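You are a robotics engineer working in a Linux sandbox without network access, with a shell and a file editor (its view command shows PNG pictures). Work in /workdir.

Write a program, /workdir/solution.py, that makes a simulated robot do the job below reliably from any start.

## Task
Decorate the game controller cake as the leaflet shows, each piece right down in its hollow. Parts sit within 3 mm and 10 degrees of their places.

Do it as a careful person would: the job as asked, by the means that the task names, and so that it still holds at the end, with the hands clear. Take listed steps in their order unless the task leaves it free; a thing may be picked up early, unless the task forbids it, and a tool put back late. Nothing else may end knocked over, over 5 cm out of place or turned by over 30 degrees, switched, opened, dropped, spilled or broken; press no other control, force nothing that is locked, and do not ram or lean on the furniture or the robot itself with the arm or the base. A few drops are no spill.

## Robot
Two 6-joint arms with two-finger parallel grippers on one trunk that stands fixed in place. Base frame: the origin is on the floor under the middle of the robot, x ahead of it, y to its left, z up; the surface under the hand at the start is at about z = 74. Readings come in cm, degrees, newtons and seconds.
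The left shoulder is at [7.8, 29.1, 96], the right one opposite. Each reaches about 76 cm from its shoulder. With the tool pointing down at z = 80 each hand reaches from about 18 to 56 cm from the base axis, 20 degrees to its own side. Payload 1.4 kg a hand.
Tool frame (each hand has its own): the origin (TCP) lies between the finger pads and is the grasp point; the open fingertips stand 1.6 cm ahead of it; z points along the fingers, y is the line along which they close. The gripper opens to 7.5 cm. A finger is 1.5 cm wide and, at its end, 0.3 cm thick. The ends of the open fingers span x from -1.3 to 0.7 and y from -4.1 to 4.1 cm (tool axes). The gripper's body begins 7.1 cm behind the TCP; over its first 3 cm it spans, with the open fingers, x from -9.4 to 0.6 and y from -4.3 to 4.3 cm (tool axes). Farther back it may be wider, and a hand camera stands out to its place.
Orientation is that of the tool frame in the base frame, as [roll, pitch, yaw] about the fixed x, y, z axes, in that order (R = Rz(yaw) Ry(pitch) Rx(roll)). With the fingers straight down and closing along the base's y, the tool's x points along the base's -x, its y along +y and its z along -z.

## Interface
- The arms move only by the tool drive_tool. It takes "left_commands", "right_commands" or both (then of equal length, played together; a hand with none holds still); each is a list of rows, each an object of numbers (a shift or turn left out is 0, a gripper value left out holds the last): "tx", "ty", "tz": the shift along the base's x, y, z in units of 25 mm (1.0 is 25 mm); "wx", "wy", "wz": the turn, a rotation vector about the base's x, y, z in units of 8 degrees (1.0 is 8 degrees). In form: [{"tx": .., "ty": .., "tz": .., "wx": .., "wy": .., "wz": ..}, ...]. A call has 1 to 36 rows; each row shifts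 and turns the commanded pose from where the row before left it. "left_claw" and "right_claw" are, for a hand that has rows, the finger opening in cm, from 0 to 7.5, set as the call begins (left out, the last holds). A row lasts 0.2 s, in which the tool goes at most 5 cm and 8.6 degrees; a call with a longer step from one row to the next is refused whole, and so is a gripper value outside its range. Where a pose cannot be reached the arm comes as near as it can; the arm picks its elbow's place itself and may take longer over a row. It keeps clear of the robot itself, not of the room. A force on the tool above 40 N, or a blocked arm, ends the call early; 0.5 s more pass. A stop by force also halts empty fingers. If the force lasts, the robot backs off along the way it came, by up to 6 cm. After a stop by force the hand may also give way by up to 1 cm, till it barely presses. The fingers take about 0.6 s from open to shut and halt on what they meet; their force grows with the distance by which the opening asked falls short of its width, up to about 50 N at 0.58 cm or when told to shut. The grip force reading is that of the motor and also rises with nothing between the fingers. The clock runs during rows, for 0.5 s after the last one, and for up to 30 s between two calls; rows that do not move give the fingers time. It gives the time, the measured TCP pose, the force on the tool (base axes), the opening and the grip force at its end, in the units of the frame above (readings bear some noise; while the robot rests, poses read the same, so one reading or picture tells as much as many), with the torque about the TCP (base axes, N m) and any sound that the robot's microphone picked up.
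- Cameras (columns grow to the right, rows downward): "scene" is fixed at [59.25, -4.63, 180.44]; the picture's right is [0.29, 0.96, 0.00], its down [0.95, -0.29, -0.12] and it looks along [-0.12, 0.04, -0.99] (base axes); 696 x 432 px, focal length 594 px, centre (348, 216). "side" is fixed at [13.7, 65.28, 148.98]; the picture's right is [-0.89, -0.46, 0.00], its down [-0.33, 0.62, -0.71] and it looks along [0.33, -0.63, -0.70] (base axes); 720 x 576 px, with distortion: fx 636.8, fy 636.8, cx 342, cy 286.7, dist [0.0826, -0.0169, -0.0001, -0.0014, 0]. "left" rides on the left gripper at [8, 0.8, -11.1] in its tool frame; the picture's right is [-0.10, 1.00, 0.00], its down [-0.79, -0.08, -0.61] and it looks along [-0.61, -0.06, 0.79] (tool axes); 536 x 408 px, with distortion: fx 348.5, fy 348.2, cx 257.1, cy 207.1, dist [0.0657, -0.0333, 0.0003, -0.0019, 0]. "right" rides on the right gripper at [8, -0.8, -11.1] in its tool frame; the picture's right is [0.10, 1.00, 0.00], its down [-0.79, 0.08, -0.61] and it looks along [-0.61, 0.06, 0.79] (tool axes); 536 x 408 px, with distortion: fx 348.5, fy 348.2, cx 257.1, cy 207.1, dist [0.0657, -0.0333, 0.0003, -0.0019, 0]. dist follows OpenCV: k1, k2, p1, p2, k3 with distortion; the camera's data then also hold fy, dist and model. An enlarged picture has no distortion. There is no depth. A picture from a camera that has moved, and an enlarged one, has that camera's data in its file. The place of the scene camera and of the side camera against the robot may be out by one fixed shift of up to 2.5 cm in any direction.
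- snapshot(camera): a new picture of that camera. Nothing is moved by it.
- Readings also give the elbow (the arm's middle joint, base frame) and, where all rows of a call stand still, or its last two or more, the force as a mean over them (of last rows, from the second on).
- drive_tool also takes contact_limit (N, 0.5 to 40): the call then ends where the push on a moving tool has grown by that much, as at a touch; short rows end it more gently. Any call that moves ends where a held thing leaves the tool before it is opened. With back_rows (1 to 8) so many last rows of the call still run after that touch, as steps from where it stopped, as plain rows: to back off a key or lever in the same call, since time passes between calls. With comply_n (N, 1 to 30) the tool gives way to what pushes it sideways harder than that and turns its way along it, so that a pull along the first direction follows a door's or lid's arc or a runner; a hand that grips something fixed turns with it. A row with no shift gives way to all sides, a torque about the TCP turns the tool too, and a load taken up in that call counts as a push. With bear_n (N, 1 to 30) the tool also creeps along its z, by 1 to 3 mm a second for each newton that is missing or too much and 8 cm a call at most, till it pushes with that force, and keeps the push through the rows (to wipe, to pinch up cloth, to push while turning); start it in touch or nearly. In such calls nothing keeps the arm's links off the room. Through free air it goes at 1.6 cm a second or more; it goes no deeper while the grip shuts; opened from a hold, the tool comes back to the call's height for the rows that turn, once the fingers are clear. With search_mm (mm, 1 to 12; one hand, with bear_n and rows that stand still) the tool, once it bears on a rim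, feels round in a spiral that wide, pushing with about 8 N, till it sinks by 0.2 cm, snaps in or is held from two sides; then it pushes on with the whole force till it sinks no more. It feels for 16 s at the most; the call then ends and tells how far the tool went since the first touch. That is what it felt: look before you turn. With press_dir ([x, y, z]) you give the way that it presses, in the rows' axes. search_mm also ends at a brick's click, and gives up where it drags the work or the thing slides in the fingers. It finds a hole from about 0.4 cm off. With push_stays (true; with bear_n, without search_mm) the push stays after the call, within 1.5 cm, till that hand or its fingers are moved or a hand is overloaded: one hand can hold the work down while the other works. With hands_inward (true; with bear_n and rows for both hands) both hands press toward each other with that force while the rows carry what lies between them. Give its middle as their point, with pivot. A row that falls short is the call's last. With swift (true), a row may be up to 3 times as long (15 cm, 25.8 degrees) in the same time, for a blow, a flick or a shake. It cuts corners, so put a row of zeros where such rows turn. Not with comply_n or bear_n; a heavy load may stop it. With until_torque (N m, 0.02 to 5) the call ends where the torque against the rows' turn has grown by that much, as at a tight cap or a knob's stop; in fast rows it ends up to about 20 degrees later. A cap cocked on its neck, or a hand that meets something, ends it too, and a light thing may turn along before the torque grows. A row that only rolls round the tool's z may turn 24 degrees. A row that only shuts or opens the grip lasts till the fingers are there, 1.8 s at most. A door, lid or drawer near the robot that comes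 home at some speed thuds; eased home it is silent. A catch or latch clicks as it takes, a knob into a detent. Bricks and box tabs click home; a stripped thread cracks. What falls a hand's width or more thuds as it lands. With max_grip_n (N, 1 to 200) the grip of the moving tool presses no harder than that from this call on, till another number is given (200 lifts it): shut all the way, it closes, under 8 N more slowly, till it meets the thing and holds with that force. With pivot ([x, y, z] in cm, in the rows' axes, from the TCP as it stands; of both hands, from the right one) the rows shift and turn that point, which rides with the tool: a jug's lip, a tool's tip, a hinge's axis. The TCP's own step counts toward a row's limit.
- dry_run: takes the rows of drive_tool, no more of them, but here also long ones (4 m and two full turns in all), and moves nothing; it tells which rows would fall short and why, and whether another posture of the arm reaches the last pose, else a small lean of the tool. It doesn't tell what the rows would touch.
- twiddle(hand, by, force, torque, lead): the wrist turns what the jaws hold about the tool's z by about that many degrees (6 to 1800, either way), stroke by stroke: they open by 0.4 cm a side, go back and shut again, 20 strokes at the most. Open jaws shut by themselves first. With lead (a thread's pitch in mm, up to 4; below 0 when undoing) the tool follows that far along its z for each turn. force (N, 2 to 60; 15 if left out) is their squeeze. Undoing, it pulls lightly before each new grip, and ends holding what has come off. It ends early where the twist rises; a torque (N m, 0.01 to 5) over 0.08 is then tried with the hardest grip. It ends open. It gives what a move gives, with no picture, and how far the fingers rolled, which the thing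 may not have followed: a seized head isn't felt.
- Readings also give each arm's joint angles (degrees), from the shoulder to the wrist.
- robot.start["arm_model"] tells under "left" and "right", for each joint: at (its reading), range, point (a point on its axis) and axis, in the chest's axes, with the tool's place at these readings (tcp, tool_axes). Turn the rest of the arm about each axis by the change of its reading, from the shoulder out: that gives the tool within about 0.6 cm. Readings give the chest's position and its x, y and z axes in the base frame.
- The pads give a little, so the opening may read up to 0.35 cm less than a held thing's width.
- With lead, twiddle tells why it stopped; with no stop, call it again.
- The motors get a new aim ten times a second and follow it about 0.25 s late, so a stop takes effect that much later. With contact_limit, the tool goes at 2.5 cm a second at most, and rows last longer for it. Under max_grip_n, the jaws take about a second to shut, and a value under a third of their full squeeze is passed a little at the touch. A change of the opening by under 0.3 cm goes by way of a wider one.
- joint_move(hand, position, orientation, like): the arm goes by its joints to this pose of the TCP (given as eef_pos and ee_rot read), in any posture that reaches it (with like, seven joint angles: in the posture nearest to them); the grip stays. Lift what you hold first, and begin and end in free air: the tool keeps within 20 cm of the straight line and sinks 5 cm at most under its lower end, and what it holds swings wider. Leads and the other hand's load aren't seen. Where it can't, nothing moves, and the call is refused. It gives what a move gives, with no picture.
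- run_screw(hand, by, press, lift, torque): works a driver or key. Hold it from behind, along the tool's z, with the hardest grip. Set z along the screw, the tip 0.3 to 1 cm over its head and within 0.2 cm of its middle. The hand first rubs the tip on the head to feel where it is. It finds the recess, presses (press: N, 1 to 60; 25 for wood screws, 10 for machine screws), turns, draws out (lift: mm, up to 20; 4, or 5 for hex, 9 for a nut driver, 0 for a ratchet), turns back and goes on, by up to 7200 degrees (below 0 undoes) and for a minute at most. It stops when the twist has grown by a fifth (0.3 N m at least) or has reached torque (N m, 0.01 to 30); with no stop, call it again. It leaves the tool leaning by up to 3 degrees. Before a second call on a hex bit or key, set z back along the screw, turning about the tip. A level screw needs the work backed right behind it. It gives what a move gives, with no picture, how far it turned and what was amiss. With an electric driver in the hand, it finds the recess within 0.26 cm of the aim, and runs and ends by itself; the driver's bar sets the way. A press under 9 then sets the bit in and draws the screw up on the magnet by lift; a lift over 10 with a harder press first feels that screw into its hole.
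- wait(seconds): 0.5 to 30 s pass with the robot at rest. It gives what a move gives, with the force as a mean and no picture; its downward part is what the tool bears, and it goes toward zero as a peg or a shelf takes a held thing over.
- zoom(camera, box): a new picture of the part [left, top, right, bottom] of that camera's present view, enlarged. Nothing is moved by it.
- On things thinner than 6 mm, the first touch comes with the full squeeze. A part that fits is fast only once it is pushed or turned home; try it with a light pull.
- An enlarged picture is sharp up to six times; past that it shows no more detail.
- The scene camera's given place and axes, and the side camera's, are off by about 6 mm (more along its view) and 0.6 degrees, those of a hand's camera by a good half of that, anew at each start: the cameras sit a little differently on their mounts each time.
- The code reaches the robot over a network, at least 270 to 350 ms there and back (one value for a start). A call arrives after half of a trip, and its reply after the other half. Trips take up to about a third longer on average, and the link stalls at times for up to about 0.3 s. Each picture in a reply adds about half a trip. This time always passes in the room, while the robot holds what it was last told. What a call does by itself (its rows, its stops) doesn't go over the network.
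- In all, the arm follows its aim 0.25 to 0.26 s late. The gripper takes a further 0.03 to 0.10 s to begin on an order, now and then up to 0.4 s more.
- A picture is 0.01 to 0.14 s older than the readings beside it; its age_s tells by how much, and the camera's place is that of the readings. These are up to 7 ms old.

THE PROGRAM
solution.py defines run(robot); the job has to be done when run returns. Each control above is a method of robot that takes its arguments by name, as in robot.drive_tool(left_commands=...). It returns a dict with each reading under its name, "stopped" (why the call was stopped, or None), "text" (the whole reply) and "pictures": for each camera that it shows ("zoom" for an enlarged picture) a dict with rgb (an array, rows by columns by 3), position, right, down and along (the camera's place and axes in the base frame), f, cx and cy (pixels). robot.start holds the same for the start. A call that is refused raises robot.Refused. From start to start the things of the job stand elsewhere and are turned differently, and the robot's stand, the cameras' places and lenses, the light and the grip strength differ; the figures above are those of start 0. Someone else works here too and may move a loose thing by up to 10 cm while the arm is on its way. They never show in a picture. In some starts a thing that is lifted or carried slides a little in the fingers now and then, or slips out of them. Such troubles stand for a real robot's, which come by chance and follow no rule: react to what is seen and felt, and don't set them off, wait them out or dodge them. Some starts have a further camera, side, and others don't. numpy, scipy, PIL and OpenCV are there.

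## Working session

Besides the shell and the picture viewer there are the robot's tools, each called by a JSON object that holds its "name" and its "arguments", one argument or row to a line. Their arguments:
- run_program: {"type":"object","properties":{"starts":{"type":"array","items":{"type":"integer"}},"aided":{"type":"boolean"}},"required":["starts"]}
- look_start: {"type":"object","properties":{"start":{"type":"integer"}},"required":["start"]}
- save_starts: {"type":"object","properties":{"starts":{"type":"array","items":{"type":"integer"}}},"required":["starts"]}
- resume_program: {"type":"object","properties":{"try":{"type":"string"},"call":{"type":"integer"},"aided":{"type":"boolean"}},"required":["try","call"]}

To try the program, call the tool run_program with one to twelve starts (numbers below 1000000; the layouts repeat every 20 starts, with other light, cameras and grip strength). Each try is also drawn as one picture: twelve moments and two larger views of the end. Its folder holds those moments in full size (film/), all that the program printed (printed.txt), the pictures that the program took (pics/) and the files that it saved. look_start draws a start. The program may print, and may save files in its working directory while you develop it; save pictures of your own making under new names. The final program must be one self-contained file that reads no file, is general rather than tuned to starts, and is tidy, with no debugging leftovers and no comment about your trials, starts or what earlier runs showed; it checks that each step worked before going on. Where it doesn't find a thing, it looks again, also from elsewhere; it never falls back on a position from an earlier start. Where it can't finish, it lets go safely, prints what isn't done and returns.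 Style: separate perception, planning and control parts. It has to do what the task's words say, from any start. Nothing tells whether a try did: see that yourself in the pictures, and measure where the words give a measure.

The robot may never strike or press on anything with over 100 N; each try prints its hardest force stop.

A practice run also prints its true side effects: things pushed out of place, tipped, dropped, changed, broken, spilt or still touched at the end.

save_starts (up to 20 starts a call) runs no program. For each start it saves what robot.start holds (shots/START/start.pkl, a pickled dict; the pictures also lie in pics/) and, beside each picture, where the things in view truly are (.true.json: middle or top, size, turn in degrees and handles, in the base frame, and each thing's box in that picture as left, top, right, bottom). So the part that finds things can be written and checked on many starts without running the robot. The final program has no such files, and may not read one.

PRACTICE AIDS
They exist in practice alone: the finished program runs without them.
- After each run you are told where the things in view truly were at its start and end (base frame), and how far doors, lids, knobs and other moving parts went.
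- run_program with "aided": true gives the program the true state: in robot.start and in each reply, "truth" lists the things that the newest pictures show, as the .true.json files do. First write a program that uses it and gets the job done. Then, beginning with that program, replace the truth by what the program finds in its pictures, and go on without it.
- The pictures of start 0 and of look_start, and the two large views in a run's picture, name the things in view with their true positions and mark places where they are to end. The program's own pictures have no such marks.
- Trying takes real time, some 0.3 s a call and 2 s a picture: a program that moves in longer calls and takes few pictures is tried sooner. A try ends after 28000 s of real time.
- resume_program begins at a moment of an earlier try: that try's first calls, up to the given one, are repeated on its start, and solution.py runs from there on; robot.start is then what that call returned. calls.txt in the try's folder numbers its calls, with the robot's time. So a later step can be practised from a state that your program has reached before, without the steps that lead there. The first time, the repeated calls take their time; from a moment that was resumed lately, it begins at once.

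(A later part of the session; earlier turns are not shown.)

```bash
cd /workdir && cat src/b_models.py src/c_vision.py
```

```text
# =====================================================================================================================
# Shapes of the pieces, the cake and the gripper, and what the leaflet asks for.
# =====================================================================================================================


def revolved(profile):
    """Points of a round body about the z axis, from (radius, height) pairs."""
    angles = np.linspace(0, 2 * np.pi, 32, endpoint=False)
    return np.array([(r * np.cos(a), r * np.sin(a), z) for r, z in profile for a in angles])


def rounded_box(size, radius):
    signs = np.array(list(itertools.product((-1, 1), repeat=3)))
    ways = unit(list(itertools.product((0, 1), repeat=3))[1:])
    return (signs[:, None] * (np.array(size) / 2 - radius + radius * ways)).reshape(-1, 3)


def yaws(count):
    return about(2, np.arange(count) * 2 * np.pi / count)


@dataclass(eq=False)
class Shape:
    """A union of convex parts about its middle, with z up when it stands as it should."""

    parts: list
    alike: np.ndarray = field(default_factory=lambda: yaws(1))  # turns that leave it looking the same
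    rests: tuple = ()  # its axes that point up when it lies still on a level surface, the upright one first
    round: bool = False

    def __post_init__(self):
        self.points = np.vstack(self.parts)
        self.size = np.ptp(self.points, axis=0)
        self.radius = np.linalg.norm(self.points, axis=1).max()

    def drop(self, rotation):
        """How far its lowest point is under its middle."""
        return -(rotation[..., 2, :] @ self.points.T).min(-1)


OVER = about(0, np.pi)
BUTTON = Shape([revolved([(0.87, -0.95), (1, -0.83), (1, 0.62), (0.67, 0.9), (0, 0.96)])], yaws(36), (EZ, EX, -EZ), True)
BAR = Shape([rounded_box((2.6, 1.2, 1.8), 0.15)], np.r_[yaws(2), yaws(2) @ OVER], (EZ, EY, EX))
CROSS = Shape([rounded_box((5, 1.7, 1.8), 0.15), rounded_box((1.7, 5, 1.8), 0.15)], np.r_[yaws(4), yaws(4) @ OVER],
              (EZ, EX, unit([1, 1, 0])))
STICK = Shape([revolved([(1.6, 1.2), (1.6, 2.08), (1.3, 2.3), (0, 2.45)]),
               revolved([(0.62, -2.45), (0.7, -2.37), (0.7, 1.2)])], yaws(36), (EZ, unit([0.97, 0, 0.24]), -EZ), True)
BOARD = Shape([rounded_box((17, 19, 1), 0.2)])
HOLDER = Shape([rounded_box((11, 2.6, 1.8), 0.2)])


@dataclass(eq=False)
class Thing:
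    name: str
    shape: Shape
    colours: tuple  # for each part of the shape, the names of the colours that it may show
    pose: np.ndarray = None

    def parts(self):
        return [carry(self.pose, part) for part in self.shape.parts]


@dataclass(eq=False)
class Hollow:
    """A hollow in the cake's frame: x along the cake toward the buttons, y away from the grips, z = 0 at the top."""

    piece: str
    place: tuple
    depth: float
    rim: np.ndarray  # counterclockwise, about the place

    def rim_points(self):
        return np.c_[self.rim + self.place, np.zeros(len(self.rim))]


def ring(radius):
    return revolved([(radius, 0)])[:, :2]


def quarters(corners):
    return np.vstack([np.array(corners) @ rotation[:2, :2].T for rotation in yaws(4)])


PIECES = {"cross": (CROSS, ("black", "black")), "bar": (BAR, ("white",)), "stick": (STICK, ("brown", "tan")),
          **{colour + " button": (BUTTON, (colour,)) for colour in ("orange", "pink", "green", "yellow", "red")}}
SLOT = np.array([(1.38, -0.68), (1.38, 0.68), (-1.38, 0.68), (-1.38, -0.68)])
STEPS = [
    [Hollow("cross", (-8.8, 2.5), 0.8, quarters([(2.58, -0.93), (2.58, 0.93), (0.93, 0.93)]))],
    [Hollow("bar", (x, 3.7), 0.8, SLOT) for x in (-2, 2)],
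    [Hollow(colour + " button", place, 0.8, ring(1.08)) for colour, place in
     (("orange", (6.3, 2.5)), ("pink", (8.8, 5)), ("green", (11.3, 2.5)), ("yellow", (8.8, 0)))],
    [Hollow("stick", (x, -2.3), 2.0, ring(0.78)) for x in (-4, 4)],
]
HOLLOWS = [hollow for step in STEPS for hollow in step]

CAKE_HEIGHT, TRAY_HEIGHT = 6.0, 0.9
CAKE_HALF = np.array([(0, -5.7), (6.5, -6), (7.8, -6.4), (9.9, -8.2), (11.2, -8.5), (12.7, -8.2), (13.8, -7), (14.2, -4.3),
                      (13.6, 2.9), (12.6, 5.7), (11.4, 7), (9.5, 7.9), (7.5, 7.95), (3.5, 6.9)])
CAKE_TOP = np.c_[np.r_[CAKE_HALF, CAKE_HALF[:0:-1] * [-1, 1]], np.zeros(2 * len(CAKE_HALF) - 1)]
TRAY = rounded_box((32, 21, TRAY_HEIGHT), 0) + (TRAY_HEIGHT / 2 - CAKE_HEIGHT) * EZ

# Sections of a finger from the tip back: z, the two ends in x, and its thickness at these two ends.
FINGER = np.array([(1.6, 0.55, -0.6, 0.25, 0.25), (-1.4, 0.6, -3.4, 0.8, 0.8), (-3.5, 0.6, -5.35, 1.75, 1.2),
                   (-4.5, 0.6, -6.85, 2.15, 1.5), (-5.2, 0.6, -9.3, 2.45, 1.5), (-7.4, 0.6, -9.3, 2.7, 2.7)])


def finger_parts(opening):
    sections = [np.array([(near, 0, z), (far, 0, z), (near, thick, z), (far, thin, z)]) + opening / 2 * EY
                for z, near, far, thick, thin in FINGER]
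    return [np.r_[a, b] * [1, side, 1] for a, b in zip(sections, sections[1:]) for side in (-1, 1)]


def gripper_parts(opening):
    """Convex parts of the gripper in the tool's frame: the fingers, the body and the wrist."""
    body = rounded_box((10, 2 * max(4.3, opening / 2 + 2.7), 4.2), 0) + [-4.4, 0, -8]
    wrist = rounded_box((10, 7, 12), 1.5) + [-6, 0, -16]
    return finger_parts(opening) + [body, wrist]

# =====================================================================================================================
# Perception, first part: pictures, colours, and fitting shapes to edges.
# =====================================================================================================================

# Mean and spread of log(red / green), log(blue / green) and log(brightness), all relative to the table's wood.
COLOURS = {
    "wood": ((0.0, 0.0, 0.0), (0.05, 0.07, 0.35)),
    "tan": ((0.05, -0.22, -0.25), (0.06, 0.08, 0.4)),
    "purple": ((0.06, 0.87, -0.15), (0.07, 0.14, 0.45)),
    "teal": ((-0.42, 0.39, -0.1), (0.07, 0.08, 0.4)),
    "blue": ((-0.65, 0.72, -0.5), (0.1, 0.1, 0.4)),
    "white": ((-0.13, 0.26, 0.1), (0.06, 0.08, 0.3)),
    "black": ((-0.16, 0.36, -1.1), (0.07, 0.09, 0.3)),
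    "brown": ((0.13, 0.14, -0.85), (0.1, 0.08, 0.3)),
    "pink": ((0.42, 0.53, -0.1), (0.12, 0.1, 0.4)),
    "red": ((1.0, 0.32, -0.6), (0.17, 0.14, 0.4)),
    "orange": ((0.52, -0.62, -0.4), (0.13, 0.22, 0.4)),
    "yellow": ((0.01, -0.85, -0.2), (0.1, 0.22, 0.4)),
    "green": ((-0.72, -0.38, -0.6), (0.16, 0.2, 0.4)),
}
WOOD_TINT = np.array([0.18, -0.39])


def sampled(image, pixels):
    """The image at fractional pixels, given as an array of rows by columns by two."""
    pixels = np.clip(pixels, -1e3, 1e4).astype(np.float32)
    return cv2.remap(image, pixels[..., 0], pixels[..., 1], cv2.INTER_LINEAR, borderMode=cv2.BORDER_REPLICATE)


def blurred(image, sigma):
    return cv2.GaussianBlur(image.astype(np.float32), (0, 0), sigma)


def disc(radius):
    return cv2.getStructuringElement(cv2.MORPH_ELLIPSE, (2 * int(round(radius)) + 1,) * 2)


def fill(canvas, corners, value=1):
    cv2.fillPoly(canvas, [np.int32(np.clip(corners, -5e3, 5e3) * 8)], value, shift=3)


def hull(points):
    """Indices of the corners of the convex hull of 2-d points, counterclockwise with y up."""
    return cv2.convexHull(np.float32(points), returnPoints=False)[:, 0]


class View:
    """A picture without distortion, with the place of its camera and what the own gripper covers of it."""

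    def __init__(self, picture, body, posture, opening):
        self.image = picture["rgb"].astype(np.float32)
        self.focal, self.centre = picture["f"], np.array([picture["cx"], picture["cy"]]) - 0.5
        self.size = np.array(self.image.shape[1::-1])
        self.body, self.posture, self.opening = body, posture, opening
        self.update()

    def update(self):
        """Takes up what is now known of the arm and its camera."""
        self.tool = self.body.tool(self.posture)
        self.pose = self.tool @ self.body.mount
        self.gripper = self.mask([carry(self.tool, part) for part in gripper_parts(self.opening)[:-1]], 0.06)
        self.tint = self.body.tint
        self.__dict__.pop("features", None)
        self.__dict__.pop("shares", None)

    def project(self, points):
        inner = (points - self.pose[:3, 3]) @ self.pose[:3, :3]
        return inner[..., :2] / np.maximum(inner[..., 2:], 0.5) * self.focal + self.centre

    def rays(self, pixels):
        flat = (np.asarray(pixels) - self.centre) / self.focal
        return unit(np.concatenate([flat, np.ones_like(flat[..., :1])], -1) @ self.pose[:3, :3].T)

    def on_level(self, pixels, height):
        rays = self.rays(pixels)
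        return self.pose[:3, 3] + rays * (height - self.pose[2, 3]) / np.minimum(rays[..., 2:], -0.02)

    def scale(self, point):
        """Pixels to the cm at a point."""
        return self.focal / np.maximum((point - self.pose[:3, 3]) @ self.pose[:3, 2], 3)

    def shows(self, pixels, hidden):
        inside = np.all((pixels >= 1) & (pixels <= self.size - 2), -1)
        whole = np.clip(np.rint(pixels), 0, self.size - 1).astype(int)
        return inside & ~hidden[whole[..., 1], whole[..., 0]]

    def mask(self, parts, margin=0.0):
        canvas = np.zeros(self.size[::-1], np.uint8)
        for part in parts:
            if np.all((part - self.pose[:3, 3]) @ self.pose[:3, 2] < 1):
                continue
            pixels = self.project(part)
            corners = np.clip(pixels[hull(pixels)], -5e3, 5e3)
            fill(canvas, corners)
            width = int(2 * margin * self.scale(part.mean(0)))
            if width:
                cv2.polylines(canvas, [np.int32(corners)], True, 1, min(width, 200))
        return canvas > 0

    @cached_property
    def features(self):
        smooth = blurred(self.image, 1.0) + 6
        light = smooth.mean(-1)
        usual = np.percentile(light[~self.gripper | self.gripper.all()], 60)
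        logs = np.log(smooth)
        return np.stack([logs[..., 0] - logs[..., 1] - self.tint[0], logs[..., 2] - logs[..., 1] - self.tint[1],
                         np.log(light / usual)], -1).astype(np.float32)

    @cached_property
    def shares(self):
        """For each colour, how likely each pixel is to have it."""
        odds = {}
        for name, (mean, spread) in COLOURS.items():
            distance = (((self.features - np.float32(mean)) / np.float32(spread)) ** 2).sum(-1)
            odds[name] = (1 + distance / 6) ** -4.5 / np.float32(np.prod(spread) ** 0.5)
        total = sum(odds.values())
        return {name: odd / total for name, odd in odds.items()}

    def share(self, names):
        return sum(self.shares[name] for name in names.split())

    def wood_tint(self):
        return self.tint + np.median(self.features[(self.shares["wood"] > 0.5) & ~self.gripper, :2], 0)


@dataclass
class Edges:
    """Points of a model, in its own frame, and where along their normals a picture shows them."""

    view: View
    points: np.ndarray
    pixels: np.ndarray
    normals: np.ndarray
    found: np.ndarray  # between 0 and 1

    def misses(self, place):
        return np.sum((self.view.project(carry(place, self.points)) - self.pixels) * self.normals, 1)

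    def slopes(self, place):
        """How each miss changes with a nudge of the place."""
        view, points = self.view, carry(place, self.points)
        inner = (points - view.pose[:3, 3]) @ view.pose[:3, :3]
        depth = -np.sum(self.normals * inner[:, :2], 1) / inner[:, 2]
        push = view.focal / inner[:, 2:] * np.c_[self.normals, depth] @ view.pose[:3, :3].T
        return np.c_[push, np.cross(points - place[:3, 3], push)]

    def support(self, place, tolerance=1.5):
        return self.found * np.exp(-0.5 * (self.misses(place) / tolerance) ** 2)


def firmness(shift, turning, axes=np.eye(3)):
    """Information matrix of a pose that is known to these spreads along and about the given axes."""
    both = np.kron(np.eye(2), axes)
    return both @ np.diag(1 / np.r_[shift * np.ones(3), turning * np.ones(3)] ** 2) @ both.T


def settle(place, edges, tolerance, prior, firm, drifts, drift_spreads):
    """Robust least squares: the place that fits the edges and the prior, where each view may be shifted a little.

    Returns the place and the views' shifts.
    """
    for _ in range(3):
        normal = np.diag(np.r_[np.zeros(6), np.repeat(1 / np.square(drift_spreads), 3)])
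        normal[:6, :6] = firm
        pull = normal @ np.r_[difference(place, prior), np.ravel(drifts)]
        for index, (edge, drift) in enumerate(zip(edges, drifts)):
            misses, slopes = edge.misses(shifted(place, drift)), edge.slopes(shifted(place, drift))
            weights = edge.found / (1 + (misses / tolerance) ** 2) ** 2 / tolerance ** 2 / 3
            rows = np.zeros((len(misses), len(pull)))
            rows[:, :6], rows[:, 6 + 3 * index:9 + 3 * index] = slopes, slopes[:, :3]
            normal += rows.T @ (rows * weights[:, None])
            pull += rows.T @ (weights * misses)
        step = -np.linalg.solve(normal, pull)
        place, drifts = nudged(place, step[:6]), drifts + step[6:].reshape(-1, 3)
    return place, drifts


def along_border(corners, pixels, spacing):
    """Evenly spaced points on a closed polygon, and its normals there in the picture, which point out of it."""
    sides = np.roll(pixels, -1, 0) - pixels
    lengths = np.linalg.norm(sides, axis=1)
    ends = np.cumsum(lengths)
    at = np.linspace(0, ends[-1], int(np.clip(ends[-1] / spacing, 16, 160)), endpoint=False)
    side = np.minimum(np.searchsorted(ends, at, "right"), len(ends) - 1)
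    part = 1 - (ends[side] - at) / np.maximum(lengths[side], 1e-9)
    sense = np.sign(np.sum(pixels[:, 0] * sides[:, 1] - pixels[:, 1] * sides[:, 0]))
    points = corners[side] + part[:, None] * (np.roll(corners, -1, 0) - corners)[side]
    return points, sense * unit(sides[side, ::-1] * [1, -1])


def best_peaks(strength, score, offsets):
    """In each row, the offset of the peak of `strength` that scores best, to a part of a pixel, and that score."""
    peaks = (strength[:, 1:-1] >= strength[:, :-2]) & (strength[:, 1:-1] > strength[:, 2:])
    scores = score[:, 1:-1] * peaks
    rows, best = np.arange(len(score)), scores.argmax(1) + 1
    before, at, after = (strength[rows, best + k] for k in (-1, 0, 1))
    part = np.clip(0.5 * (before - after) / np.minimum(before - 2 * at + after, -1e-6), -0.5, 0.5)
    return offsets[best] + part, scores.max(1)


def best_shift(image, pixels, normals, reach):
    """The shift in the picture that lays a border on the steepest outward fall of the image."""
    step = max(1.0, reach / 12)
    smooth = blurred(image, 0.8 * step)
    shifts = np.stack(np.meshgrid(*[np.arange(-reach, reach + 0.1, step)] * 2), -1).reshape(-1, 1, 2)
    across = (step + 1) * normals
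    fall = (sampled(smooth, pixels + shifts - across) - sampled(smooth, pixels + shifts + across)).sum(1)
    return shifts[np.argmax(fall * (1 - 0.1 * np.sum(shifts[:, 0] ** 2, 1) / reach ** 2)), 0]


def slid(view, place, shift):
    """The place moved across the view so that its picture shifts by so many pixels."""
    return shifted(place, view.pose[:3, :2] @ shift / view.scale(place[:3, 3]))


def silhouette(view, shape, place):
    """Points of the shape on its outline in the view, their normals in the picture, and the part of each."""
    polygons = []
    for part in shape.parts:
        pixels = view.project(carry(place, part))
        corners = hull(pixels)
        polygons.append((part[corners], pixels[corners]))
    found = []
    for index, (corners, pixels) in enumerate(polygons):
        points, normals = along_border(corners, pixels, 3)
        keep = np.ones(len(points), bool)
        for _, other in polygons[:index] + polygons[index + 1:]:
            outward = unit((np.roll(other, -1, 0) - other)[:, ::-1] * [1, -1])
            keep &= (view.project(carry(place, points)) @ outward.T - np.sum(other * outward, 1)).max(1) > 1
        found.append((points[keep], normals[keep], np.full(keep.sum(), index)))
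    return [np.concatenate(column) for column in zip(*found)]


def outline_edges(view, thing, place, hidden, reach):
    """Edges near the thing's outline that have its colour on the inside and another on the outside."""
    points, normals, parts = silhouette(view, thing.shape, place)
    pixels = view.project(carry(place, points))
    keep = view.shows(pixels, hidden) & view.shows(pixels + 3 * normals, hidden)
    if not keep.any():
        return Edges(view, points[keep], pixels[keep], normals[keep], np.zeros(0))
    points, normals, parts, pixels = points[keep], normals[keep], parts[keep], pixels[keep]
    offsets = np.arange(-int(reach) - 6, int(reach) + 7.0)
    grid = pixels[:, None] + offsets[:, None] * normals[:, None]
    colour = sampled(view.image, grid)
    strength = np.linalg.norm(ndimage.gaussian_filter1d(colour, 1.2, 1, order=1), axis=2)
    own = np.array([sampled(view.share(names), grid) for names in thing.colours])[parts, np.arange(len(parts))]
    own = ndimage.uniform_filter1d(own, 3, 1)
    contrast = strength / (strength + 0.02 * colour.mean(-1) + 0.3)
    score = contrast * (0.15 + np.roll(own, 3, 1)) * (1.1 - np.roll(own, -4, 1))
    score *= view.shows(grid, hidden) * (np.abs(offsets) <= reach) * (1 - 0.4 * (offsets / reach) ** 2)
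    offset, best = best_peaks(strength, score, offsets)
    return Edges(view, points, pixels + offset[:, None] * normals, normals, np.clip((best - 0.08) / 0.3, 0, 1))


@dataclass
class Sight:
    """A view of a thing: what is hidden in it, and how far its camera may be off (cm)."""

    view: View
    hidden: np.ndarray
    doubt: float = 0.001


@dataclass
class Fit:
    place: np.ndarray
    support: float  # the part of the visible outline that lies on edges
    seen: int  # points of the outline that are visible


def fit_thing(thing, start, sights, firm, reach=0.4, prior=None):
    """Moves a thing from `start` till its outline lies on the edges in all the sights."""
    place, drifts = start, np.zeros((len(sights), 3))
    scales = [sight.view.scale(start[:3, 3]) for sight in sights]
    for part in (1, 1, 0.5, 0.25, 0.12, 0):
        reaches = [max(3.0, part * reach * scale) for scale in scales]
        edges = [outline_edges(sight.view, thing, shifted(place, drift), sight.hidden, pixels)
                 for sight, drift, pixels in zip(sights, drifts, reaches)]
        place, drifts = settle(place, edges, max(reaches) / 2.5, start if prior is None else prior, firm, drifts,
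                               [sight.doubt for sight in sights])
    support = np.concatenate([edge.support(shifted(place, drift)) for edge, drift in zip(edges, drifts)])
    return Fit(place, support.sum() / (len(support) + 5), len(support))


def rim_samples(view, cake, hidden):
    """Visible points on the rims of the hollows, and their normals in the picture."""
    borders = [along_border(rim, view.project(carry(cake, rim)), 2.5) for rim in map(Hollow.rim_points, HOLLOWS)]
    points, normals = (np.concatenate(column) for column in zip(*borders))
    pixels = view.project(carry(cake, points))
    keep = view.shows(pixels, hidden) & view.shows(pixels + 3 * normals, hidden) & view.shows(pixels - 3 * normals, hidden)
    return points[keep], pixels[keep], normals[keep]


def rim_edges(view, cake, hidden, reach):
    """Edges near the rims at which the blue rises to that of the icing."""
    points, pixels, normals = rim_samples(view, cake, hidden)
    if not len(points):
        return Edges(view, points, pixels, normals, np.zeros(0))
    offsets = np.arange(-int(reach) - 5, int(reach) + 6.0)
    grid = pixels[:, None] + offsets[:, None] * normals[:, None]
    blue = sampled(view.image, grid)[..., 2]
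    rise = ndimage.gaussian_filter1d(blue, 1.0, 1, order=1)
    icing = np.percentile(blue[:, -3], 70)
    bright = np.clip(4 * np.roll(blue, -4, 1) / icing - 2.4, 0, 1) * np.roll(sampled(view.shares["purple"], grid), -4, 1)
    score = np.maximum(rise, 0) / (np.abs(rise) + 0.02 * icing) * bright
    score *= view.shows(grid, hidden) * (np.abs(offsets) <= reach) * (1 - 0.3 * (offsets / reach) ** 2)
    offset, best = best_peaks(rise, score, offsets)
    return Edges(view, points, pixels + offset[:, None] * normals, normals, np.clip((best - 0.2) / 0.3, 0, 1))


def icing_share(view):
    """How likely each pixel is to show the cake's lit top."""
    blue, purple = blurred(view.image[..., 2], 0.7), view.shares["purple"]
    if (purple > 0.5).sum() < 50:
        return 0 * purple
    return purple * np.clip(4 * blue / np.percentile(blue[purple > 0.5], 70) - 2.4, 0, 1)


def fit_cake(view, start, hidden, firm, reach):
    """Fits the rims of the hollows, which are expected within `reach` cm of their places at `start`.

    Returns the fit and the information matrix that the edges give it.
    """
    points, pixels, normals = rim_samples(view, start, hidden)
    if len(points) < 12:
        return Fit(start, 0.0, 0), np.zeros((6, 6))
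    scale = view.scale(carry(start, points).mean(0))
    cake = slid(view, start, best_shift(-icing_share(view), pixels, normals, reach * scale))
    for part in (1, 1, 0.6, 0.35, 0.2, 0):
        pixels = max(2.5, part * min(reach / 2, 0.8) * scale)
        edges = rim_edges(view, cake, hidden, pixels)
        cake, _ = settle(cake, [edges], pixels / 2.5, start, firm, np.zeros((1, 3)), [0.001])
    support, slopes = edges.support(cake, 1.0), edges.slopes(cake)
    return Fit(cake, support.sum() / (len(support) + 5), len(support)), slopes.T @ (slopes * support[:, None]) / 3
```

```bash
cd /workdir && cat src/d_calibration.py dev.py exp/base.py exp/e9.py lay.py
```

```text
# =====================================================================================================================
# Perception, second part: where the cake is, and where the hands and their cameras truly are.
# =====================================================================================================================


def camera_pose(picture):
    left, _, right = np.linalg.svd(np.c_[picture["right"], picture["down"], picture["along"]])
    return pose(left @ right, picture["position"])


def read_pose(readings, side):
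    rotation = Rotation.from_euler("xyz", readings[side + "_ee_rot"], degrees=True)
    return pose(rotation.as_matrix(), readings[side + "_eef_pos"])


class Body:
    """What is known of one arm and its camera beyond their readings.

    A posture is the six angles as read, followed by the side (-1 to 1) to which each joint's slack is taken up.
    The errors are six joint offsets, the slack of swing and roll, the sag of the three pitch joints, a shift of the
    arm's base, and a shift and turn of the tool.
    """

    SPREAD = np.r_[[2.5 * DEG] * 6, [0.1 * DEG] * 2, [0.4 * DEG] * 3, [0.3] * 3, [0.1] * 3, [0.3 * DEG] * 3]
    USUAL = np.r_[[0] * 6, 0.17 * DEG, 0.13 * DEG, [0] * 12]

    def __init__(self, side, start):
        self.kinematics = Kinematics(start["arm_model"][side], np.array(start["chest position"]))
        self.given_mount = inverse(read_pose(start, side)) @ camera_pose(start["pictures"][side])
        self.mount, self.tint, self.errors = self.given_mount, WOOD_TINT, self.USUAL

    @staticmethod
    def offsets(angles, errors):
        levers = np.sin(np.cumsum(angles[..., 1:4], -1))
        sag = errors[8:11] * (np.cumsum(levers[..., ::-1], -1)[..., ::-1] - [1.8, 1.4, 0.5])
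        return errors[:6] + np.concatenate([0 * sag[..., :1], sag, 0 * sag[..., :2]], -1)

    def tool(self, posture, errors=None):
        """The tool's true pose at a posture, or at bare angles."""
        errors = self.errors if errors is None else errors
        angles = posture[..., :6] + self.offsets(posture[..., :6], errors)
        if posture.shape[-1] > 6:
            angles = angles - posture[..., 6:] * np.r_[errors[6], 0, 0, 0, 0, errors[7]]
        return shifted(self.kinematics.forward(angles), errors[11:14]) @ pose(turn(errors[17:]), errors[14:17])

    def angles(self, tool):
        """The readings at which the tool truly has this pose."""
        errors = self.errors
        angles = self.kinematics.solve(shifted(tool @ inverse(pose(turn(errors[17:]), errors[14:17])), -errors[11:14]))
        return angles - self.offsets(angles - errors[:6], errors)

    def fit_mount(self, view):
        """Finds the camera's place on the gripper from the outline of the open fingers. Returns the support."""
        fingers = Thing("fingers", Shape(finger_parts(view.opening)[:4]), ("black brown white",) * 4)
        hidden = view.mask([carry(view.tool, part) for part in gripper_parts(view.opening)[4:-1]], 0.6)
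        firm = firmness(0.5, 0.3 * DEG)
        starts = [shifted(view.tool, view.pose[:3, 1:3] @ way) for way in itertools.product((-0.5, 0, 0.5), repeat=2)]
        fit = max((fit_thing(fingers, start, [Sight(view, hidden)], firm, 0.4, view.tool) for start in starts),
                  key=lambda fit: fit.support)
        if fit.support > 0.5:
            self.mount = inverse(fit.place) @ view.pose
        return fit.support


def find_cake(view, level, hidden):
    """Searches a whole view for the cake, whose top is at about this level. Returns its fit and information."""
    cell, corner = 0.4, np.array([10, -70])
    plan = corner + cell * np.stack(np.meshgrid(np.arange(200), np.arange(350)), -1)
    pixels = view.project(np.dstack([plan, np.full(plan.shape[:2], level)]))
    icing = np.float32((sampled(icing_share(view), pixels) - 0.4) * view.shows(pixels, hidden))
    matches = []
    for rotation in yaws(60):
        top = np.zeros((101, 101), np.uint8)
        fill(top, (CAKE_TOP @ rotation.T)[:, :2] / cell + 50)
        pattern = np.float32(1.5 * top - 0.5 * cv2.dilate(top, disc(4)))
        for hollow in HOLLOWS:
            fill(pattern, (hollow.rim_points() @ rotation.T)[:, :2] / cell + 50, -4)
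        scores = cv2.filter2D(icing, -1, pattern, borderType=cv2.BORDER_CONSTANT)
        matches.append((scores.max(), pose(rotation, np.r_[plan.reshape(-1, 2)[scores.argmax()], level])))
    matches.sort(key=lambda match: -match[0])
    starts = [shifted(place, way * (place[:3, 3] - view.pose[:3, 3])) for _, place in matches[:4] for way in (-0.06, 0, 0.06)]
    return max((fit_cake(view, start, hidden, firmness(3, 4 * DEG), 2) for start in starts),
               key=lambda found: found[0].support ** 2 * found[0].seen)


def calibrate(bodies, sightings, cake):
    """Adjusts the errors of the arms, and the cake's level pose, to all sightings of the cake. Returns that pose.

    A sighting is a view, the cake's pose in its camera's frame, and the information matrix of that in outer axes.
    """
    floor = np.linalg.inv(firmness(0.07, 0.12 * DEG))
    groups = []
    for body in bodies:
        own = [sighting for sighting in sightings if sighting[0].body is body]
        spreads = [np.linalg.inv(information + firmness(5, 10 * DEG)) + floor for _, _, information in own]
        groups.append((np.array([view.posture for view, _, _ in own]), np.array([seen for _, seen, _ in own]),
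                       np.array([np.linalg.inv(np.linalg.cholesky(spread)) for spread in spreads])))

    def unpack(values):
        errors = Body.USUAL + values[4:].reshape(len(bodies), -1) * Body.SPREAD
        return pose(about(2, np.arctan2(cake[1, 0], cake[0, 0]) + values[3] * DEG), cake[:3, 3] + values[:3]), errors

    def residuals(values):
        place, errors = unpack(values)
        rows = [values[4:], values[:4] / 50]
        for body, own_errors, (postures, seen, whitening) in zip(bodies, errors, groups):
            if len(postures):
                places = body.tool(postures, own_errors) @ body.mount @ seen
                misses = np.c_[places[:, :3, 3] - place[:3, 3], turn_vector(places[:, :3, :3] @ place[:3, :3].T)]
                rows.append((whitening @ misses[..., None]).ravel())
        return np.concatenate(rows)

    values = least_squares(residuals, np.zeros(4 + len(bodies) * len(Body.SPREAD)), loss="soft_l1", f_scale=2).x
    place, errors = unpack(values)
    for body, own_errors in zip(bodies, errors):
        body.errors = own_errors
    return place
import sys,glob,json,pickle,os,time
exec(compile(''.join(open(f).read() for f in sorted(glob.glob('/workdir/src/[a-z]_*.py'))),'/workdir/.all.py','exec'))
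open('/workdir/.all.py','w').write(''.join(open(f).read() for f in sorted(glob.glob('/workdir/src/[a-z]_*.py'))))
from mont import mont
np.set_printoptions(precision=2,suppress=True,linewidth=170)
def rd(r,h): return pose(Rotation.from_euler('xyz',r[h+'_ee_rot'],degrees=True).as_matrix(),r[h+'_eef_pos'])
def loadpic(f):
    p={k:(np.array(v) if isinstance(v,list) else v) for k,v in json.load(open(f[:-4]+'.json')).items()}
    p['rgb']=cv2.imread(f)[...,::-1].copy(); p['file']=f; return p
def campose(p):
    u,_,vt=np.linalg.svd(np.c_[p['right'],p['down'],p['along']]); return pose(u@vt,p['position'])
def picfiles(run):
    return sorted([f for f in glob.glob(run+'/pics/*.png') if not os.path.basename(f).startswith('000')],key=lambda f:int(os.path.basename(f).split('_')[0]))
def loadlog(run):
    L=pickle.load(open(run+'/log.pkl','rb')); fs=iter(picfiles(run))
    for e in L[1:]:
        for c,p in e[2].get('pictures',{}).items(): p['file']=next(fs)
    return L
SURVEYS=['data/s%d'%s for s in(29,24,33,35,37,39,20,25)]
def shots(run):
    L=loadlog(run); out=[]
    for name,kw,r,ex in L:
        if name=='zoom':
            p=loadpic(r['pictures']['zoom']['file']); out.append(dict(ex['tag'],pic=p))
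    return L[0][2],out
def bgr(v,gain=1.3): return np.uint8(np.clip(v.image[...,::-1]*gain,0,255)).copy()
def dots(im,px,col=(0,255,0),r=0):
    for p in px:
        if np.abs(p).max()<5000: cv2.circle(im,(int(round(p[0])),int(round(p[1]))),r,col,-1)
    return im
def draw_thing(im,v,shape,place,col=(0,255,0)): return dots(im,v.project(carry(place,silhouette(v,shape,place)[0])),col)
def draw_cake(im,v,cake,col=(0,255,0)): return dots(im,rim_samples(v,cake,v.gripper)[1],col)
PAL=dict(wood=(90,140,180),tan=(60,170,220),purple=(200,70,130),teal=(160,150,70),blue=(200,50,0),white=(255,255,255),black=(0,0,0),brown=(20,50,100),pink=(200,130,255),red=(0,0,255),orange=(0,130,255),yellow=(0,255,255),green=(0,200,0))
def classes(v): return np.uint8(sum(v.shares[k][...,None]*np.array(PAL[k]) for k in v.shares))
def load_views(run):
    st,S=shots(run); st['pictures']={h:loadpic(f'{run}/pics/000_{h}.png') for h in('left','right')} if os.path.exists(f'{run}/pics/000_left.json') else st['pictures']
    B={h:Body(h,st) for h in('left','right')}; V=[]
    for s in S:
        b=B[s['side']]; q=b.kinematics.solve(campose(s['pic'])@inverse(b.given_mount))
        v=View(s['pic'],b,np.r_[q,s['slack']],s['opening']); v.tag=s['tag']; v.side=s['side']; V.append(v)
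    return st,B,V

import pickle, time
np.set_printoptions(precision=2,suppress=True,linewidth=160)
def strip(r):
    return {k:(v if k!='pictures' else {c:{a:b for a,b in p.items() if a!='rgb'} for c,p in v.items()}) for k,v in r.items() if k!='text' or len(v)<200 or r.get('stopped')}
def rd(r,h): return pose(Rotation.from_euler('xyz',r[h+'_ee_rot'],degrees=True).as_matrix(),r[h+'_eef_pos'])
def proj(p, P):
    d=np.array(P,float)-p['position']
    z=d@p['along']
    return np.array([p['cx']+p['f']*(d@p['right'])/z,p['cy']+p['f']*(d@p['down'])/z])
def tool(pos,lean=0,az=0,yaw=0):
    return pose(about(2,az*DEG)@about(1,-lean*DEG)@about(2,(yaw-az)*DEG)@Kinematics.DOWN,pos)
class X:
    def __init__(s,robot):
        s.robot=robot; s.st=robot.start; s.log=[('start',{},strip(s.st),None)]; s.r=s.st
        s.K={h:Kinematics(s.st['arm_model'][h],np.array(s.st['chest position'])) for h in('left','right')}
        s.cmd={h:s.K[h].solve(rd(s.st,h)) for h in s.K}
    def call(s,name,tag=None,**kw):
        r=getattr(s.robot,name)(**kw)
        s.log.append((name,kw,strip(r),dict(cmd={h:q.copy() for h,q in s.cmd.items()},tag=tag)))
        if 'time' in r and 'left_eef_pos' in r: s.r=r
        if r.get('stopped'):
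            print('STOP',r['text'][:300])
            for h in s.K:
                if h+'_commands' in kw: s.cmd[h]=s.q(h)
        return r
    def q(s,h): return s.K[h].solve(rd(s.r,h))
    def path(s,h,qs,tag=None,**kw):
        K=s.K[h]; T=K.forward(s.cmd[h]); rows=[]
        for q in qs:
            U=K.forward(q); d=difference(U,T); T=U
            rows.append(dict(zip(('tx','ty','tz','wx','wy','wz'),map(float,np.r_[d[:3]/2.5,d[3:]/8/DEG]))))
        s.cmd[h]=np.array(qs[-1])
        return s.call('drive_tool',tag,**{h+'_commands':rows},**kw)
    def goq(s,h,q,hold=0,tag=None,step=3.,**kw):
        K=s.K[h]; d=difference(K.forward(q),K.forward(s.cmd[h]))
        n=int(max(np.linalg.norm(d[:3])/step,np.linalg.norm(d[3:])/DEG/6,np.abs(q-s.cmd[h]).max()/DEG/6))+1
        return s.path(h,list(np.linspace(s.cmd[h],q,n+1)[1:])+[q]*hold,tag,**kw)
    def go(s,h,T,**kw):
        q=s.K[h].solve(T)
        if s.K[h].room(q).min()<0: print('unreachable',T[:3,3],q/DEG); return None
        return s.goq(h,q,**kw)
    def zoom(s,cam,P,k,tag=None):
        p=s.st['pictures'][cam]; H,W=p['rgb'].shape[:2]
        c=proj(p,P) if len(P)==3 else np.array(P,float)
        c=np.clip(c,[W/2/k,H/2/k],[W-W/2/k,H-H/2/k])
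        return s.call('zoom',tag,camera=cam,box=[float(c[0]-W/2/k),float(c[1]-H/2/k),float(c[0]+W/2/k),float(c[1]+H/2/k)])
    def save(s): pickle.dump(s.log,open('log.pkl','wb'))

LAG=np.array([[-.35,-1.3,-1.0,-.9,-.65,-.8],[.35,1.7,1.2,1.0,.65,.85]])*DEG
PLAY=np.array([.17,.1,.1,.1,.1,.13])*DEG
class Y(X):
    def __init__(s,robot):
        X.__init__(s,robot); s.lag={h:LAG.copy() for h in s.K}; s.slack={h:np.zeros(6) for h in s.K}
        s.mount={h:inverse(rd(s.st,h))@pose(np.c_[p['right'],p['down'],p['along']],p['position']) for h,p in s.st['pictures'].items() if h in s.K}
    def to(s,h,T,**kw):
        K=s.K[h]; qt=K.solve(T)
        if K.room(qt).min()<3*DEG: print('unreachable',h,T[:3,3]); return False
        q=s.q(h); d=qt-q; lag=s.lag[h]; side=(d<0).astype(int); I=np.arange(6)
        aim=qt-lag[side,I]; e=difference(K.forward(aim),K.forward(s.cmd[h]))
        n=int(max(np.linalg.norm(e[:3])/3,np.linalg.norm(e[3:])/DEG/6,np.abs(d).max()/DEG/6))+2
        s.path(h,list(np.linspace(s.cmd[h],aim,n+1)[1:])+[aim,aim,qt-lag.mean(0)],**kw)
        q2=s.q(h); big=np.abs(d)>.5*DEG
        lag[side[big],I[big]]+=.35*(q2-qt)[big]
        s.slack[h]=np.clip(s.slack[h]+(q2-q)/PLAY,-1,1)
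        return True
    def look(s,h,tag,c=(268,204),k=1):
        s.zoom(h,c,k,dict(tag=tag,side=h,slack=s.slack[h].copy(),opening=s.r[h+'_gripper_width']))
    def viewpoint(s,h,P,dist,lean,yaw,row=85):
        T=tool((0,0,0),lean,yaw,yaw); C=T@s.mount[h]
        ray=C[:3,:3]@unit([0,(row-207)/348.,1])
        return shifted(T,np.array(P)-dist*ray-C[:3,3])
def run(robot):
    x=Y(robot); cake=None
    for t in x.st['truth']:
        if 'controller cake' in t['name']: cake=np.array(t['centre'])+[0,0,3]
    def polar(sg,r,az,z,lean,yaw): return tool((6+r*np.cos(az*DEG),sg*(30+r*np.sin(az*DEG)),z),lean,sg*yaw,sg*yaw)
    for h,sg in(('left',1),('right',-1)): x.to(h,polar(sg,18,5,98,5,5))
    for h,sg in(('left',1),('right',-1)):
        for i,a in enumerate(((25,8,99,5,8),(33,4,103,15,4),(37,-32,102,15,-15),(29,-42,99,5,-15))):
            x.to(h,polar(sg,*a)); x.look(h,'survey')
            if i in(0,3): x.look(h,'fingers',(257,190),1.8)
        az=np.degrees(np.arctan2(cake[1]-sg*30,cake[0]-6)); K=x.K[h]
        for dy,l0 in((sg*30,10),(sg*3,45),(-sg*30,20)):
            C=[(abs(lean-l0)+abs(d-30)+abs(e-dy)*.5,x.viewpoint(h,cake,d,lean,az+e)) for lean in range(0,50,5) for d in range(28,46,3) for e in(dy,dy/2,0)]
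            C=[c for c in C if K.room(K.solve(c[1])).min()>6*DEG and K.solve(c[1])[2]>55*DEG and c[1][2,3]>91]
            if C and x.to(h,min(C,key=lambda c:c[0])[1]): x.look(h,'cake',(257,100),1.4)
        for t in x.st['truth']:
            if not any(k in t['name'] for k in ('sugar','thumb')): continue
            P=np.array(t['centre'])
            if (P[1]>cake[1])!=(sg>0): continue
            az=np.degrees(np.arctan2(P[1]-sg*30,P[0]-6))
            C=[(abs(lean-10)+d,x.viewpoint(h,P,d,lean,az,130)) for lean in range(0,45,5) for d in range(24,40,2)]
            C=[c for c in C if K.room(K.solve(c[1])).min()>6*DEG and K.solve(c[1])[2]>55*DEG and c[1][2,3]>86]
            if C and x.to(h,min(C,key=lambda c:c[0])[1]): x.look(h,dict(name=t['name'],centre=t['centre'],tilt=t['tilt'],yaw=t['yaw']),(257,130),2.8)
        x.to(h,polar(sg,18,5,98,5,5))
    x.save()
from dev import *
def truth(s):
    best={}
    for f in sorted(glob.glob(f'shots/{s}/pics/*.true.json')):
        T=json.load(open(f))['things']
        for t in T: best[(t['name'],tuple(t['centre']))]=t
    return list(best.values())
if __name__=='__main__':
  for s in range(20):
    o=[]
    for t in truth(s):
        n=t['name'].replace('sugar ','').replace(' button','').replace('chocolate thumb ','').replace('controller ','').replace('button board','BB').replace('stick board','SB')
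        c=t['centre']; o.append(f"{n}({c[0]:.0f},{c[1]:.0f},{c[2]-74:.1f})"+(f"y{t['yaw']:.0f}" if n in('cake','BB','SB') or 'leaf' in n else '')+(f"t{t['tilt']}" if t['tilt'] else ''))
    print(s,' '.join(o))
```

```bash
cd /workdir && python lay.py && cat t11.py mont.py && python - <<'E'
import json,glob
T=json.load(open(sorted(glob.glob('shots/9/pics/*scene*.true.json'))[0]))
for k,v in T.items():
    if k=='things':
        for t in v: print(t)
    else: print(k,v)
E
```

```text
0 cake(52,2,3.0)y-88 pink(48,-16,1.0)t90 green(64,-21,1.0) yellow(58,-37,1.0) orange(38,-27,1.0) cross(44,39,1.9) bar(38,26,0.9) stick(51,27,3.4) bar(36,31,0.9) stick(36,15,2.4) red(46,-30,1.9) SB(52,31,1.4)y-90 BB(52,-26,0.5)y-90
1 cake(53,2,3.0)y89 pink(59,-34,1.9) green(54,-18,1.9) yellow(52,-23,1.9) orange(63,-31,1.0) cross(38,38,1.5)t14 bar(54,42,0.9) stick(52,36,3.4) bar(52,22,1.9) stick(65,31,2.4) red(46,-30,1.9) SB(50,30,1.4)y-91 BB(52,-26,0.5)y-90
2 cake(53,-2,3.0)y-88 pink(48,-22,1.0)t90 green(38,0,1.0) yellow(42,-26,1.9) orange(53,-44,1.0) cross(43,37,0.9) bar(43,26,1.9) stick(62,29,2.4) bar(54,19,1.9) stick(62,18,2.4) red(46,-36,1.9) BB(52,-32,0.5)y-90 folded blue t-shirt(49,72,3.1) SB(52,24,1.4)y-90 folded navy t-shirt(50,72,1.0)
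3 cake(47,4,3.0)y-178 pink(52,-12,1.9) green(38,-10,1.0) yellow(55,-27,1.0) orange(60,-26,1.0) cross(53,53,0.9) bar(45,49,0.9) stick(36,30,2.4) bar(36,20,0.9) stick(62,22,2.4) red(46,-20,1.9) BB(52,-16,0.5)y-90 SB(52,35,1.4)y-88
4 cake(46,-10,3.0)y172 pink(56,-47,1.0)t90 green(45,-26,1.0) yellow(60,-26,1.0) orange(53,-25,1.0) cross(45,32,0.9) bar(40,25,0.9) stick(54,20,3.4) bar(51,26,1.9) stick(58,12,3.4) red(46,-40,1.9) BB(52,-36,0.5)y-90 folded blue t-shirt(49,67,3.1) folded navy t-shirt(50,68,1.0)
5 cake(47,5,3.0)y-91 pink(63,-15,1.0) green(60,-20,1.9) yellow(63,-24,1.0) orange(55,-35,1.0) cross(49,44,1.6)t17 bar(39,34,0.9) stick(53,26,3.4) bar(41,42,1.4)t31 stick(57,46,2.4) red(46,-26,1.9) BB(52,-22,0.5)y-90 SB(52,34,1.4)y-90
6 cake(52,-5,3.0)y-87 pink(40,-32,1.0) green(36,-18,1.0) yellow(50,-26,1.9) orange(63,-25,1.0) cross(55,36,0.9) bar(40,26,0.6)t90 stick(46,35,2.4) bar(39,-5,0.9) stick(36,8,2.4) red(46,-36,1.9) BB(52,-32,0.5)y-90 SB(52,24,1.4)y-90
7 cake(53,1,3.0)y-91 pink(50,-22,1.9) green(36,-1,1.0) yellow(64,-29,1.0) orange(56,-39,1.0) cross(44,38,1.9) bar(38,3,0.9) stick(52,32,3.4) bar(59,23,1.9) stick(64,30,2.4) red(46,-30,1.9) BB(52,-26,0.5)y-90 SB(53,30,1.4)y-86
8 cake(52,7,3.0)y-91 pink(38,-21,1.0) green(37,-6,1.0) yellow(60,-30,1.9) orange(62,-20,1.0) cross(47,46,0.9) bar(37,6,0.9) stick(37,26,2.4) bar(60,37,1.9) stick(52,37,3.4) red(46,-26,1.9) BB(52,-22,0.5)y-90 SB(52,34,1.4)y-90
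9 cake(40,14,3.0)y172 pink(46,-6,1.0)t90 green(52,-20,1.9) yellow(63,-24,1.0)t90 orange(53,-24,1.9) cross(64,47,0.9) bar(48,48,1.9) stick(57,51,2.4) bar(46,30,1.4)t30 stick(35,35,2.4)t180 red(46,-20,1.9) SB(52,40,1.4)y-90 BB(52,-16,0.5)y-90
10 cake(52,2,3.0)y-85 pink(37,-18,1.0) green(36,-23,1.0) yellow(64,-32,1.0) orange(36,-4,1.0) cross(44,33,1.9) bar(54,35,1.9) stick(62,38,2.4) bar(37,22,0.9) stick(63,26,2.4) red(46,-30,1.9) BB(52,-26,0.5)y-90 SB(52,30,1.4)y-90
11 cake(52,-8,3.0)y-90 pink(43,-40,1.9) green(60,-32,1.9) yellow(64,-40,1.0) orange(56,-26,1.0)t90 cross(64,29,0.9) bar(36,7,0.9) stick(39,20,2.4) bar(53,30,0.6)t90 stick(46,11,3.4) red(46,-40,1.9) folded blue t-shirt(49,67,3.1) folded navy t-shirt(50,68,1.0) BB(52,-36,0.5)y-90 SB(52,20,1.4)y-90
12 cake(52,-8,3.0)y-93 pink(56,-48,1.0) green(59,-43,1.9) yellow(61,-47,1.0) orange(53,-31,1.9) cross(49,32,0.9) bar(36,-16,0.9) stick(48,16,3.4) bar(41,20,1.4)t34 stick(37,11,2.4) SB(52,20,1.4)y-90 red(46,-40,1.9) folded blue t-shirt(49,67,3.1) folded navy t-shirt(50,68,1.0) BB(52,-36,0.5)y-90
13 cake(42,-7,3.0)y14 pink(58,-32,1.9) green(66,-38,1.0) yellow(58,-44,1.0) orange(41,-29,1.0)t90 cross(68,38,1.4)t13 bar(51,13,0.9) stick(45,12,2.4) bar(42,34,0.9) stick(39,28,2.4) red(48,-36,1.9) BB(53,-32,0.5)y-89 folded blue t-shirt(49,72,3.1) folded navy t-shirt(50,72,1.0) SB(58,26,1.4)y-84
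14 cake(52,1,3.0)y-87 pink(62,-35,1.0) green(54,-18,1.9) yellow(55,-33,1.9) orange(43,-27,1.9) cross(61,31,1.8)t24 bar(50,41,0.9) stick(56,41,2.4) bar(36,22,0.9) stick(36,16,2.4) red(46,-30,1.9) BB(52,-26,0.5)y-90 SB(52,30,1.4)y-90
15 cake(52,0,3.0)y-88 pink(51,-32,1.9) green(49,-26,1.9) yellow(37,6,1.0) orange(52,-21,1.9) cross(44,39,0.9) bar(35,21,0.9) stick(37,32,2.4) bar(55,38,1.3)t28 stick(64,30,1.2)t76 red(47,-31,1.9) BB(53,-27,0.5)y-93 SB(52,28,1.4)y-92 folded blue t-shirt(49,77,3.1) folded navy t-shirt(50,78,1.0)
16 cake(42,1,3.0)y-80 pink(61,-38,1.0) green(59,-20,1.9) yellow(41,-21,1.0) orange(56,-34,1.9) cross(48,42,0.9) bar(64,29,0.9) stick(39,27,2.4) bar(56,41,0.6)t90 stick(45,23,3.4) red(46,-30,1.9) BB(52,-26,0.5)y-90 SB(52,30,1.4)y-90 folded blue t-shirt(49,77,3.1) folded navy t-shirt(50,78,1.0)
17 cake(52,6,3.0)y-90 pink(39,-16,1.0) green(65,-3,1.0) yellow(38,1,1.0) orange(56,-35,1.0) cross(43,36,1.9) bar(38,23,0.9) stick(54,35,3.4) bar(62,37,0.6)t90 stick(51,46,2.4) red(49,-25,1.9) BB(54,-21,0.5)y-89 SB(51,35,1.4)y-95
18 cake(52,2,3.0)y-88 pink(58,-26,1.9) green(60,-20,1.9) yellow(38,2,1.0) orange(53,-29,1.9) cross(37,33,0.9) bar(56,22,1.9) stick(36,11,2.4) bar(38,23,0.9) stick(62,29,2.4) red(46,-30,1.9) BB(52,-26,0.5)y-90 SB(51,30,1.4)y-88
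19 cake(52,12,3.0)y-90 pink(40,-11,1.0) green(56,-29,0.9)t180 yellow(52,-16,1.9) orange(44,-7,1.0)t90 cross(52,42,1.9) bar(65,41,0.9) stick(36,22,2.4) bar(41,38,1.4)t31 stick(43,52,2.4) red(48,-22,1.9) SB(52,39,1.4)y-92 BB(52,-17,0.5)y-86
from dev import *
from multiprocessing import Pool
cv2.setNumThreads(1)
def one(run):
    o=[];t0=time.time()
    st,B,V=load_views(run)
    for h in B:
        v=[v for v in V if v.side==h and v.tag=='fingers'][0]; s=B[h].fit_mount(v); B[h].tint=v.wood_tint(); o.append('%.2f'%s)
    for v in V: v.update()
    t1=time.time()
    found=[(v,*find_cake(v,80,v.gripper)) for v in V if v.tag=='survey']
    t2=time.time()
    o.append('\n  '+' | '.join('%.2f %d %s %.0f'%(f.support,f.seen,np.round(f.place[:3,3]),np.degrees(np.arctan2(f.place[1,0],f.place[0,0]))) for v,f,H in found))
    good=[(v,inverse(v.pose)@f.place,H) for v,f,H in found if f.support>.55 and f.seen>60]
    cake=max(found,key=lambda x:x[1].support**2*x[1].seen)[1].place
    for it in range(2):
        cake=calibrate(list(B.values()),good,cake)
        for v in V: v.update()
        found=[(v,*fit_cake(v,cake,v.gripper,firmness(1,1.5*DEG),2)) for v in V if v.tag in('survey','cake','fingers')]
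        good=[(v,inverse(v.pose)@f.place,H) for v,f,H in found if f.support>.55 and f.seen>60]
    o.append('\n  '+' '.join('%.2f/%d'%(f.support,f.seen) for v,f,H in found))
    cake=calibrate(list(B.values()),good,cake)
    for v in V: v.update()
    E=np.array([difference(v.pose@s,cake)/[1,1,1,DEG,DEG,DEG] for v,s,H in good if v.tag=='cake'])
    tr=[t for t in st['truth'] if 'controller' in t['name']][0]
    o.append(f"\n  cake {cake[:3,3]} {np.degrees(np.arctan2(cake[1,0],cake[0,0])):.1f} true {tr['centre']} {tr['yaw']} rms {np.sqrt((E**2).mean(0))} times {t1-t0:.1f} {t2-t1:.1f} {time.time()-t2:.1f}")
    pickle.dump((cake,{h:(b.mount,b.tint,b.errors) for h,b in B.items()}),open(run+'/cal.pkl','wb'))
    return run+' '+' '.join(o)
with Pool(2) as p:
    for o in p.imap(one,SURVEYS): print(o)
import sys,cv2,numpy as np
def mont(files,out,cols=3,h=None):
    a=[cv2.imread(f) if isinstance(f,str) else f for f in files]
    if h: a=[cv2.resize(x,(int(x.shape[1]*h/x.shape[0]),h),interpolation=cv2.INTER_AREA) for x in a]
    H=max(x.shape[0] for x in a);W=max(x.shape[1] for x in a)
    b=[]
    for x,f in zip(a,files):
        x=cv2.copyMakeBorder(x,0,H-x.shape[0],0,W-x.shape[1],0)
        if isinstance(f,str): cv2.putText(x,f.split('/')[-1][:-4],(4,14),0,.5,(0,255,255),1)
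        b.append(x)
    while len(b)%cols:b.append(b[0]*0)
    cv2.imwrite(out,np.vstack([np.hstack(b[j:j+cols]) for j in range(0,len(b),cols)]))
if __name__=='__main__':
    mont(sys.argv[3:],'view/a.png',int(sys.argv[1]),int(sys.argv[2]))
time_s 0.0
{'name': 'controller cake', 'centre': [40.4, 13.5, 77.0], 'size': [32.0, 21.0, 6.0], 'yaw': 172.0, 'tilt': 0, 'foot_top_z': [74.0, 80.0], 'box': [231, 173, 366, 342]}
{'name': 'pink sugar button', 'centre': [46.0, -5.7, 75.0], 'size': [2.0, 2.0, 1.9], 'yaw': 5.0, 'tilt': 90, 'foot_top_z': [73.6, 76.4], 'box': [393, 224, 403, 234]}
{'name': 'green sugar button', 'centre': [52.2, -20.1, 75.9], 'size': [2.0, 2.0, 1.9], 'yaw': -171.0, 'tilt': 0, 'foot_top_z': [75.0, 76.9], 'box': [463, 195, 475, 207]}
{'name': 'yellow sugar button', 'centre': [63.1, -23.5, 75.0], 'size': [2.0, 2.0, 1.9], 'yaw': 86.0, 'tilt': 90, 'foot_top_z': [73.8, 76.2], 'box': [477, 151, 487, 162]}
{'name': 'orange sugar button', 'centre': [53.3, -23.8, 75.9], 'size': [2.0, 2.0, 1.9], 'yaw': -111.0, 'tilt': 0, 'foot_top_z': [75.0, 76.9], 'box': [481, 191, 493, 203]}
{'name': 'sugar cross', 'centre': [63.7, 46.7, 74.9], 'size': [5.0, 5.0, 1.8], 'yaw': -35.0, 'tilt': 0, 'foot_top_z': [74.0, 75.8], 'box': [144, 134, 168, 157]}
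{'name': 'sugar bar', 'centre': [47.9, 47.7, 75.9], 'size': [2.6, 1.2, 1.8], 'yaw': -47.0, 'tilt': 0, 'foot_top_z': [75.0, 76.8], 'box': [128, 204, 144, 218]}
{'name': 'chocolate thumb stick', 'centre': [56.7, 51.4, 76.4], 'size': [3.2, 3.2, 4.9], 'yaw': -128.0, 'tilt': 0, 'foot_top_z': [74.0, 78.9], 'box': [113, 159, 133, 178]}
{'name': 'sugar bar', 'centre': [46.0, 29.9, 75.4], 'size': [2.6, 1.2, 1.8], 'yaw': -56.0, 'tilt': 30, 'foot_top_z': [73.9, 76.9], 'box': [215, 218, 230, 229]}
{'name': 'chocolate thumb stick', 'centre': [34.7, 35.1, 76.4], 'size': [3.2, 3.2, 4.9], 'yaw': -145.0, 'tilt': 180, 'foot_top_z': [74.0, 78.9], 'box': [180, 268, 199, 286]}
{'name': 'red sugar button', 'centre': [46.5, -20.5, 75.9], 'size': [2.0, 2.0, 1.9], 'yaw': 90.0, 'tilt': 0, 'foot_top_z': [75.0, 76.9], 'box': [467, 222, 478, 233]}
{'name': 'stick board', 'centre': [51.5, 39.5, 75.4], 'size': [17.0, 19.0, 2.8], 'yaw': -90.0, 'tilt': 0, 'foot_top_z': [74.0, 76.8], 'box': [132, 157, 227, 244]}
{'name': 'button board', 'centre': [51.5, -16.5, 74.5], 'size': [17.0, 19.0, 1.0], 'yaw': -90.0, 'tilt': 0, 'foot_top_z': [74.0, 75.0], 'box': [409, 164, 495, 252]}
```

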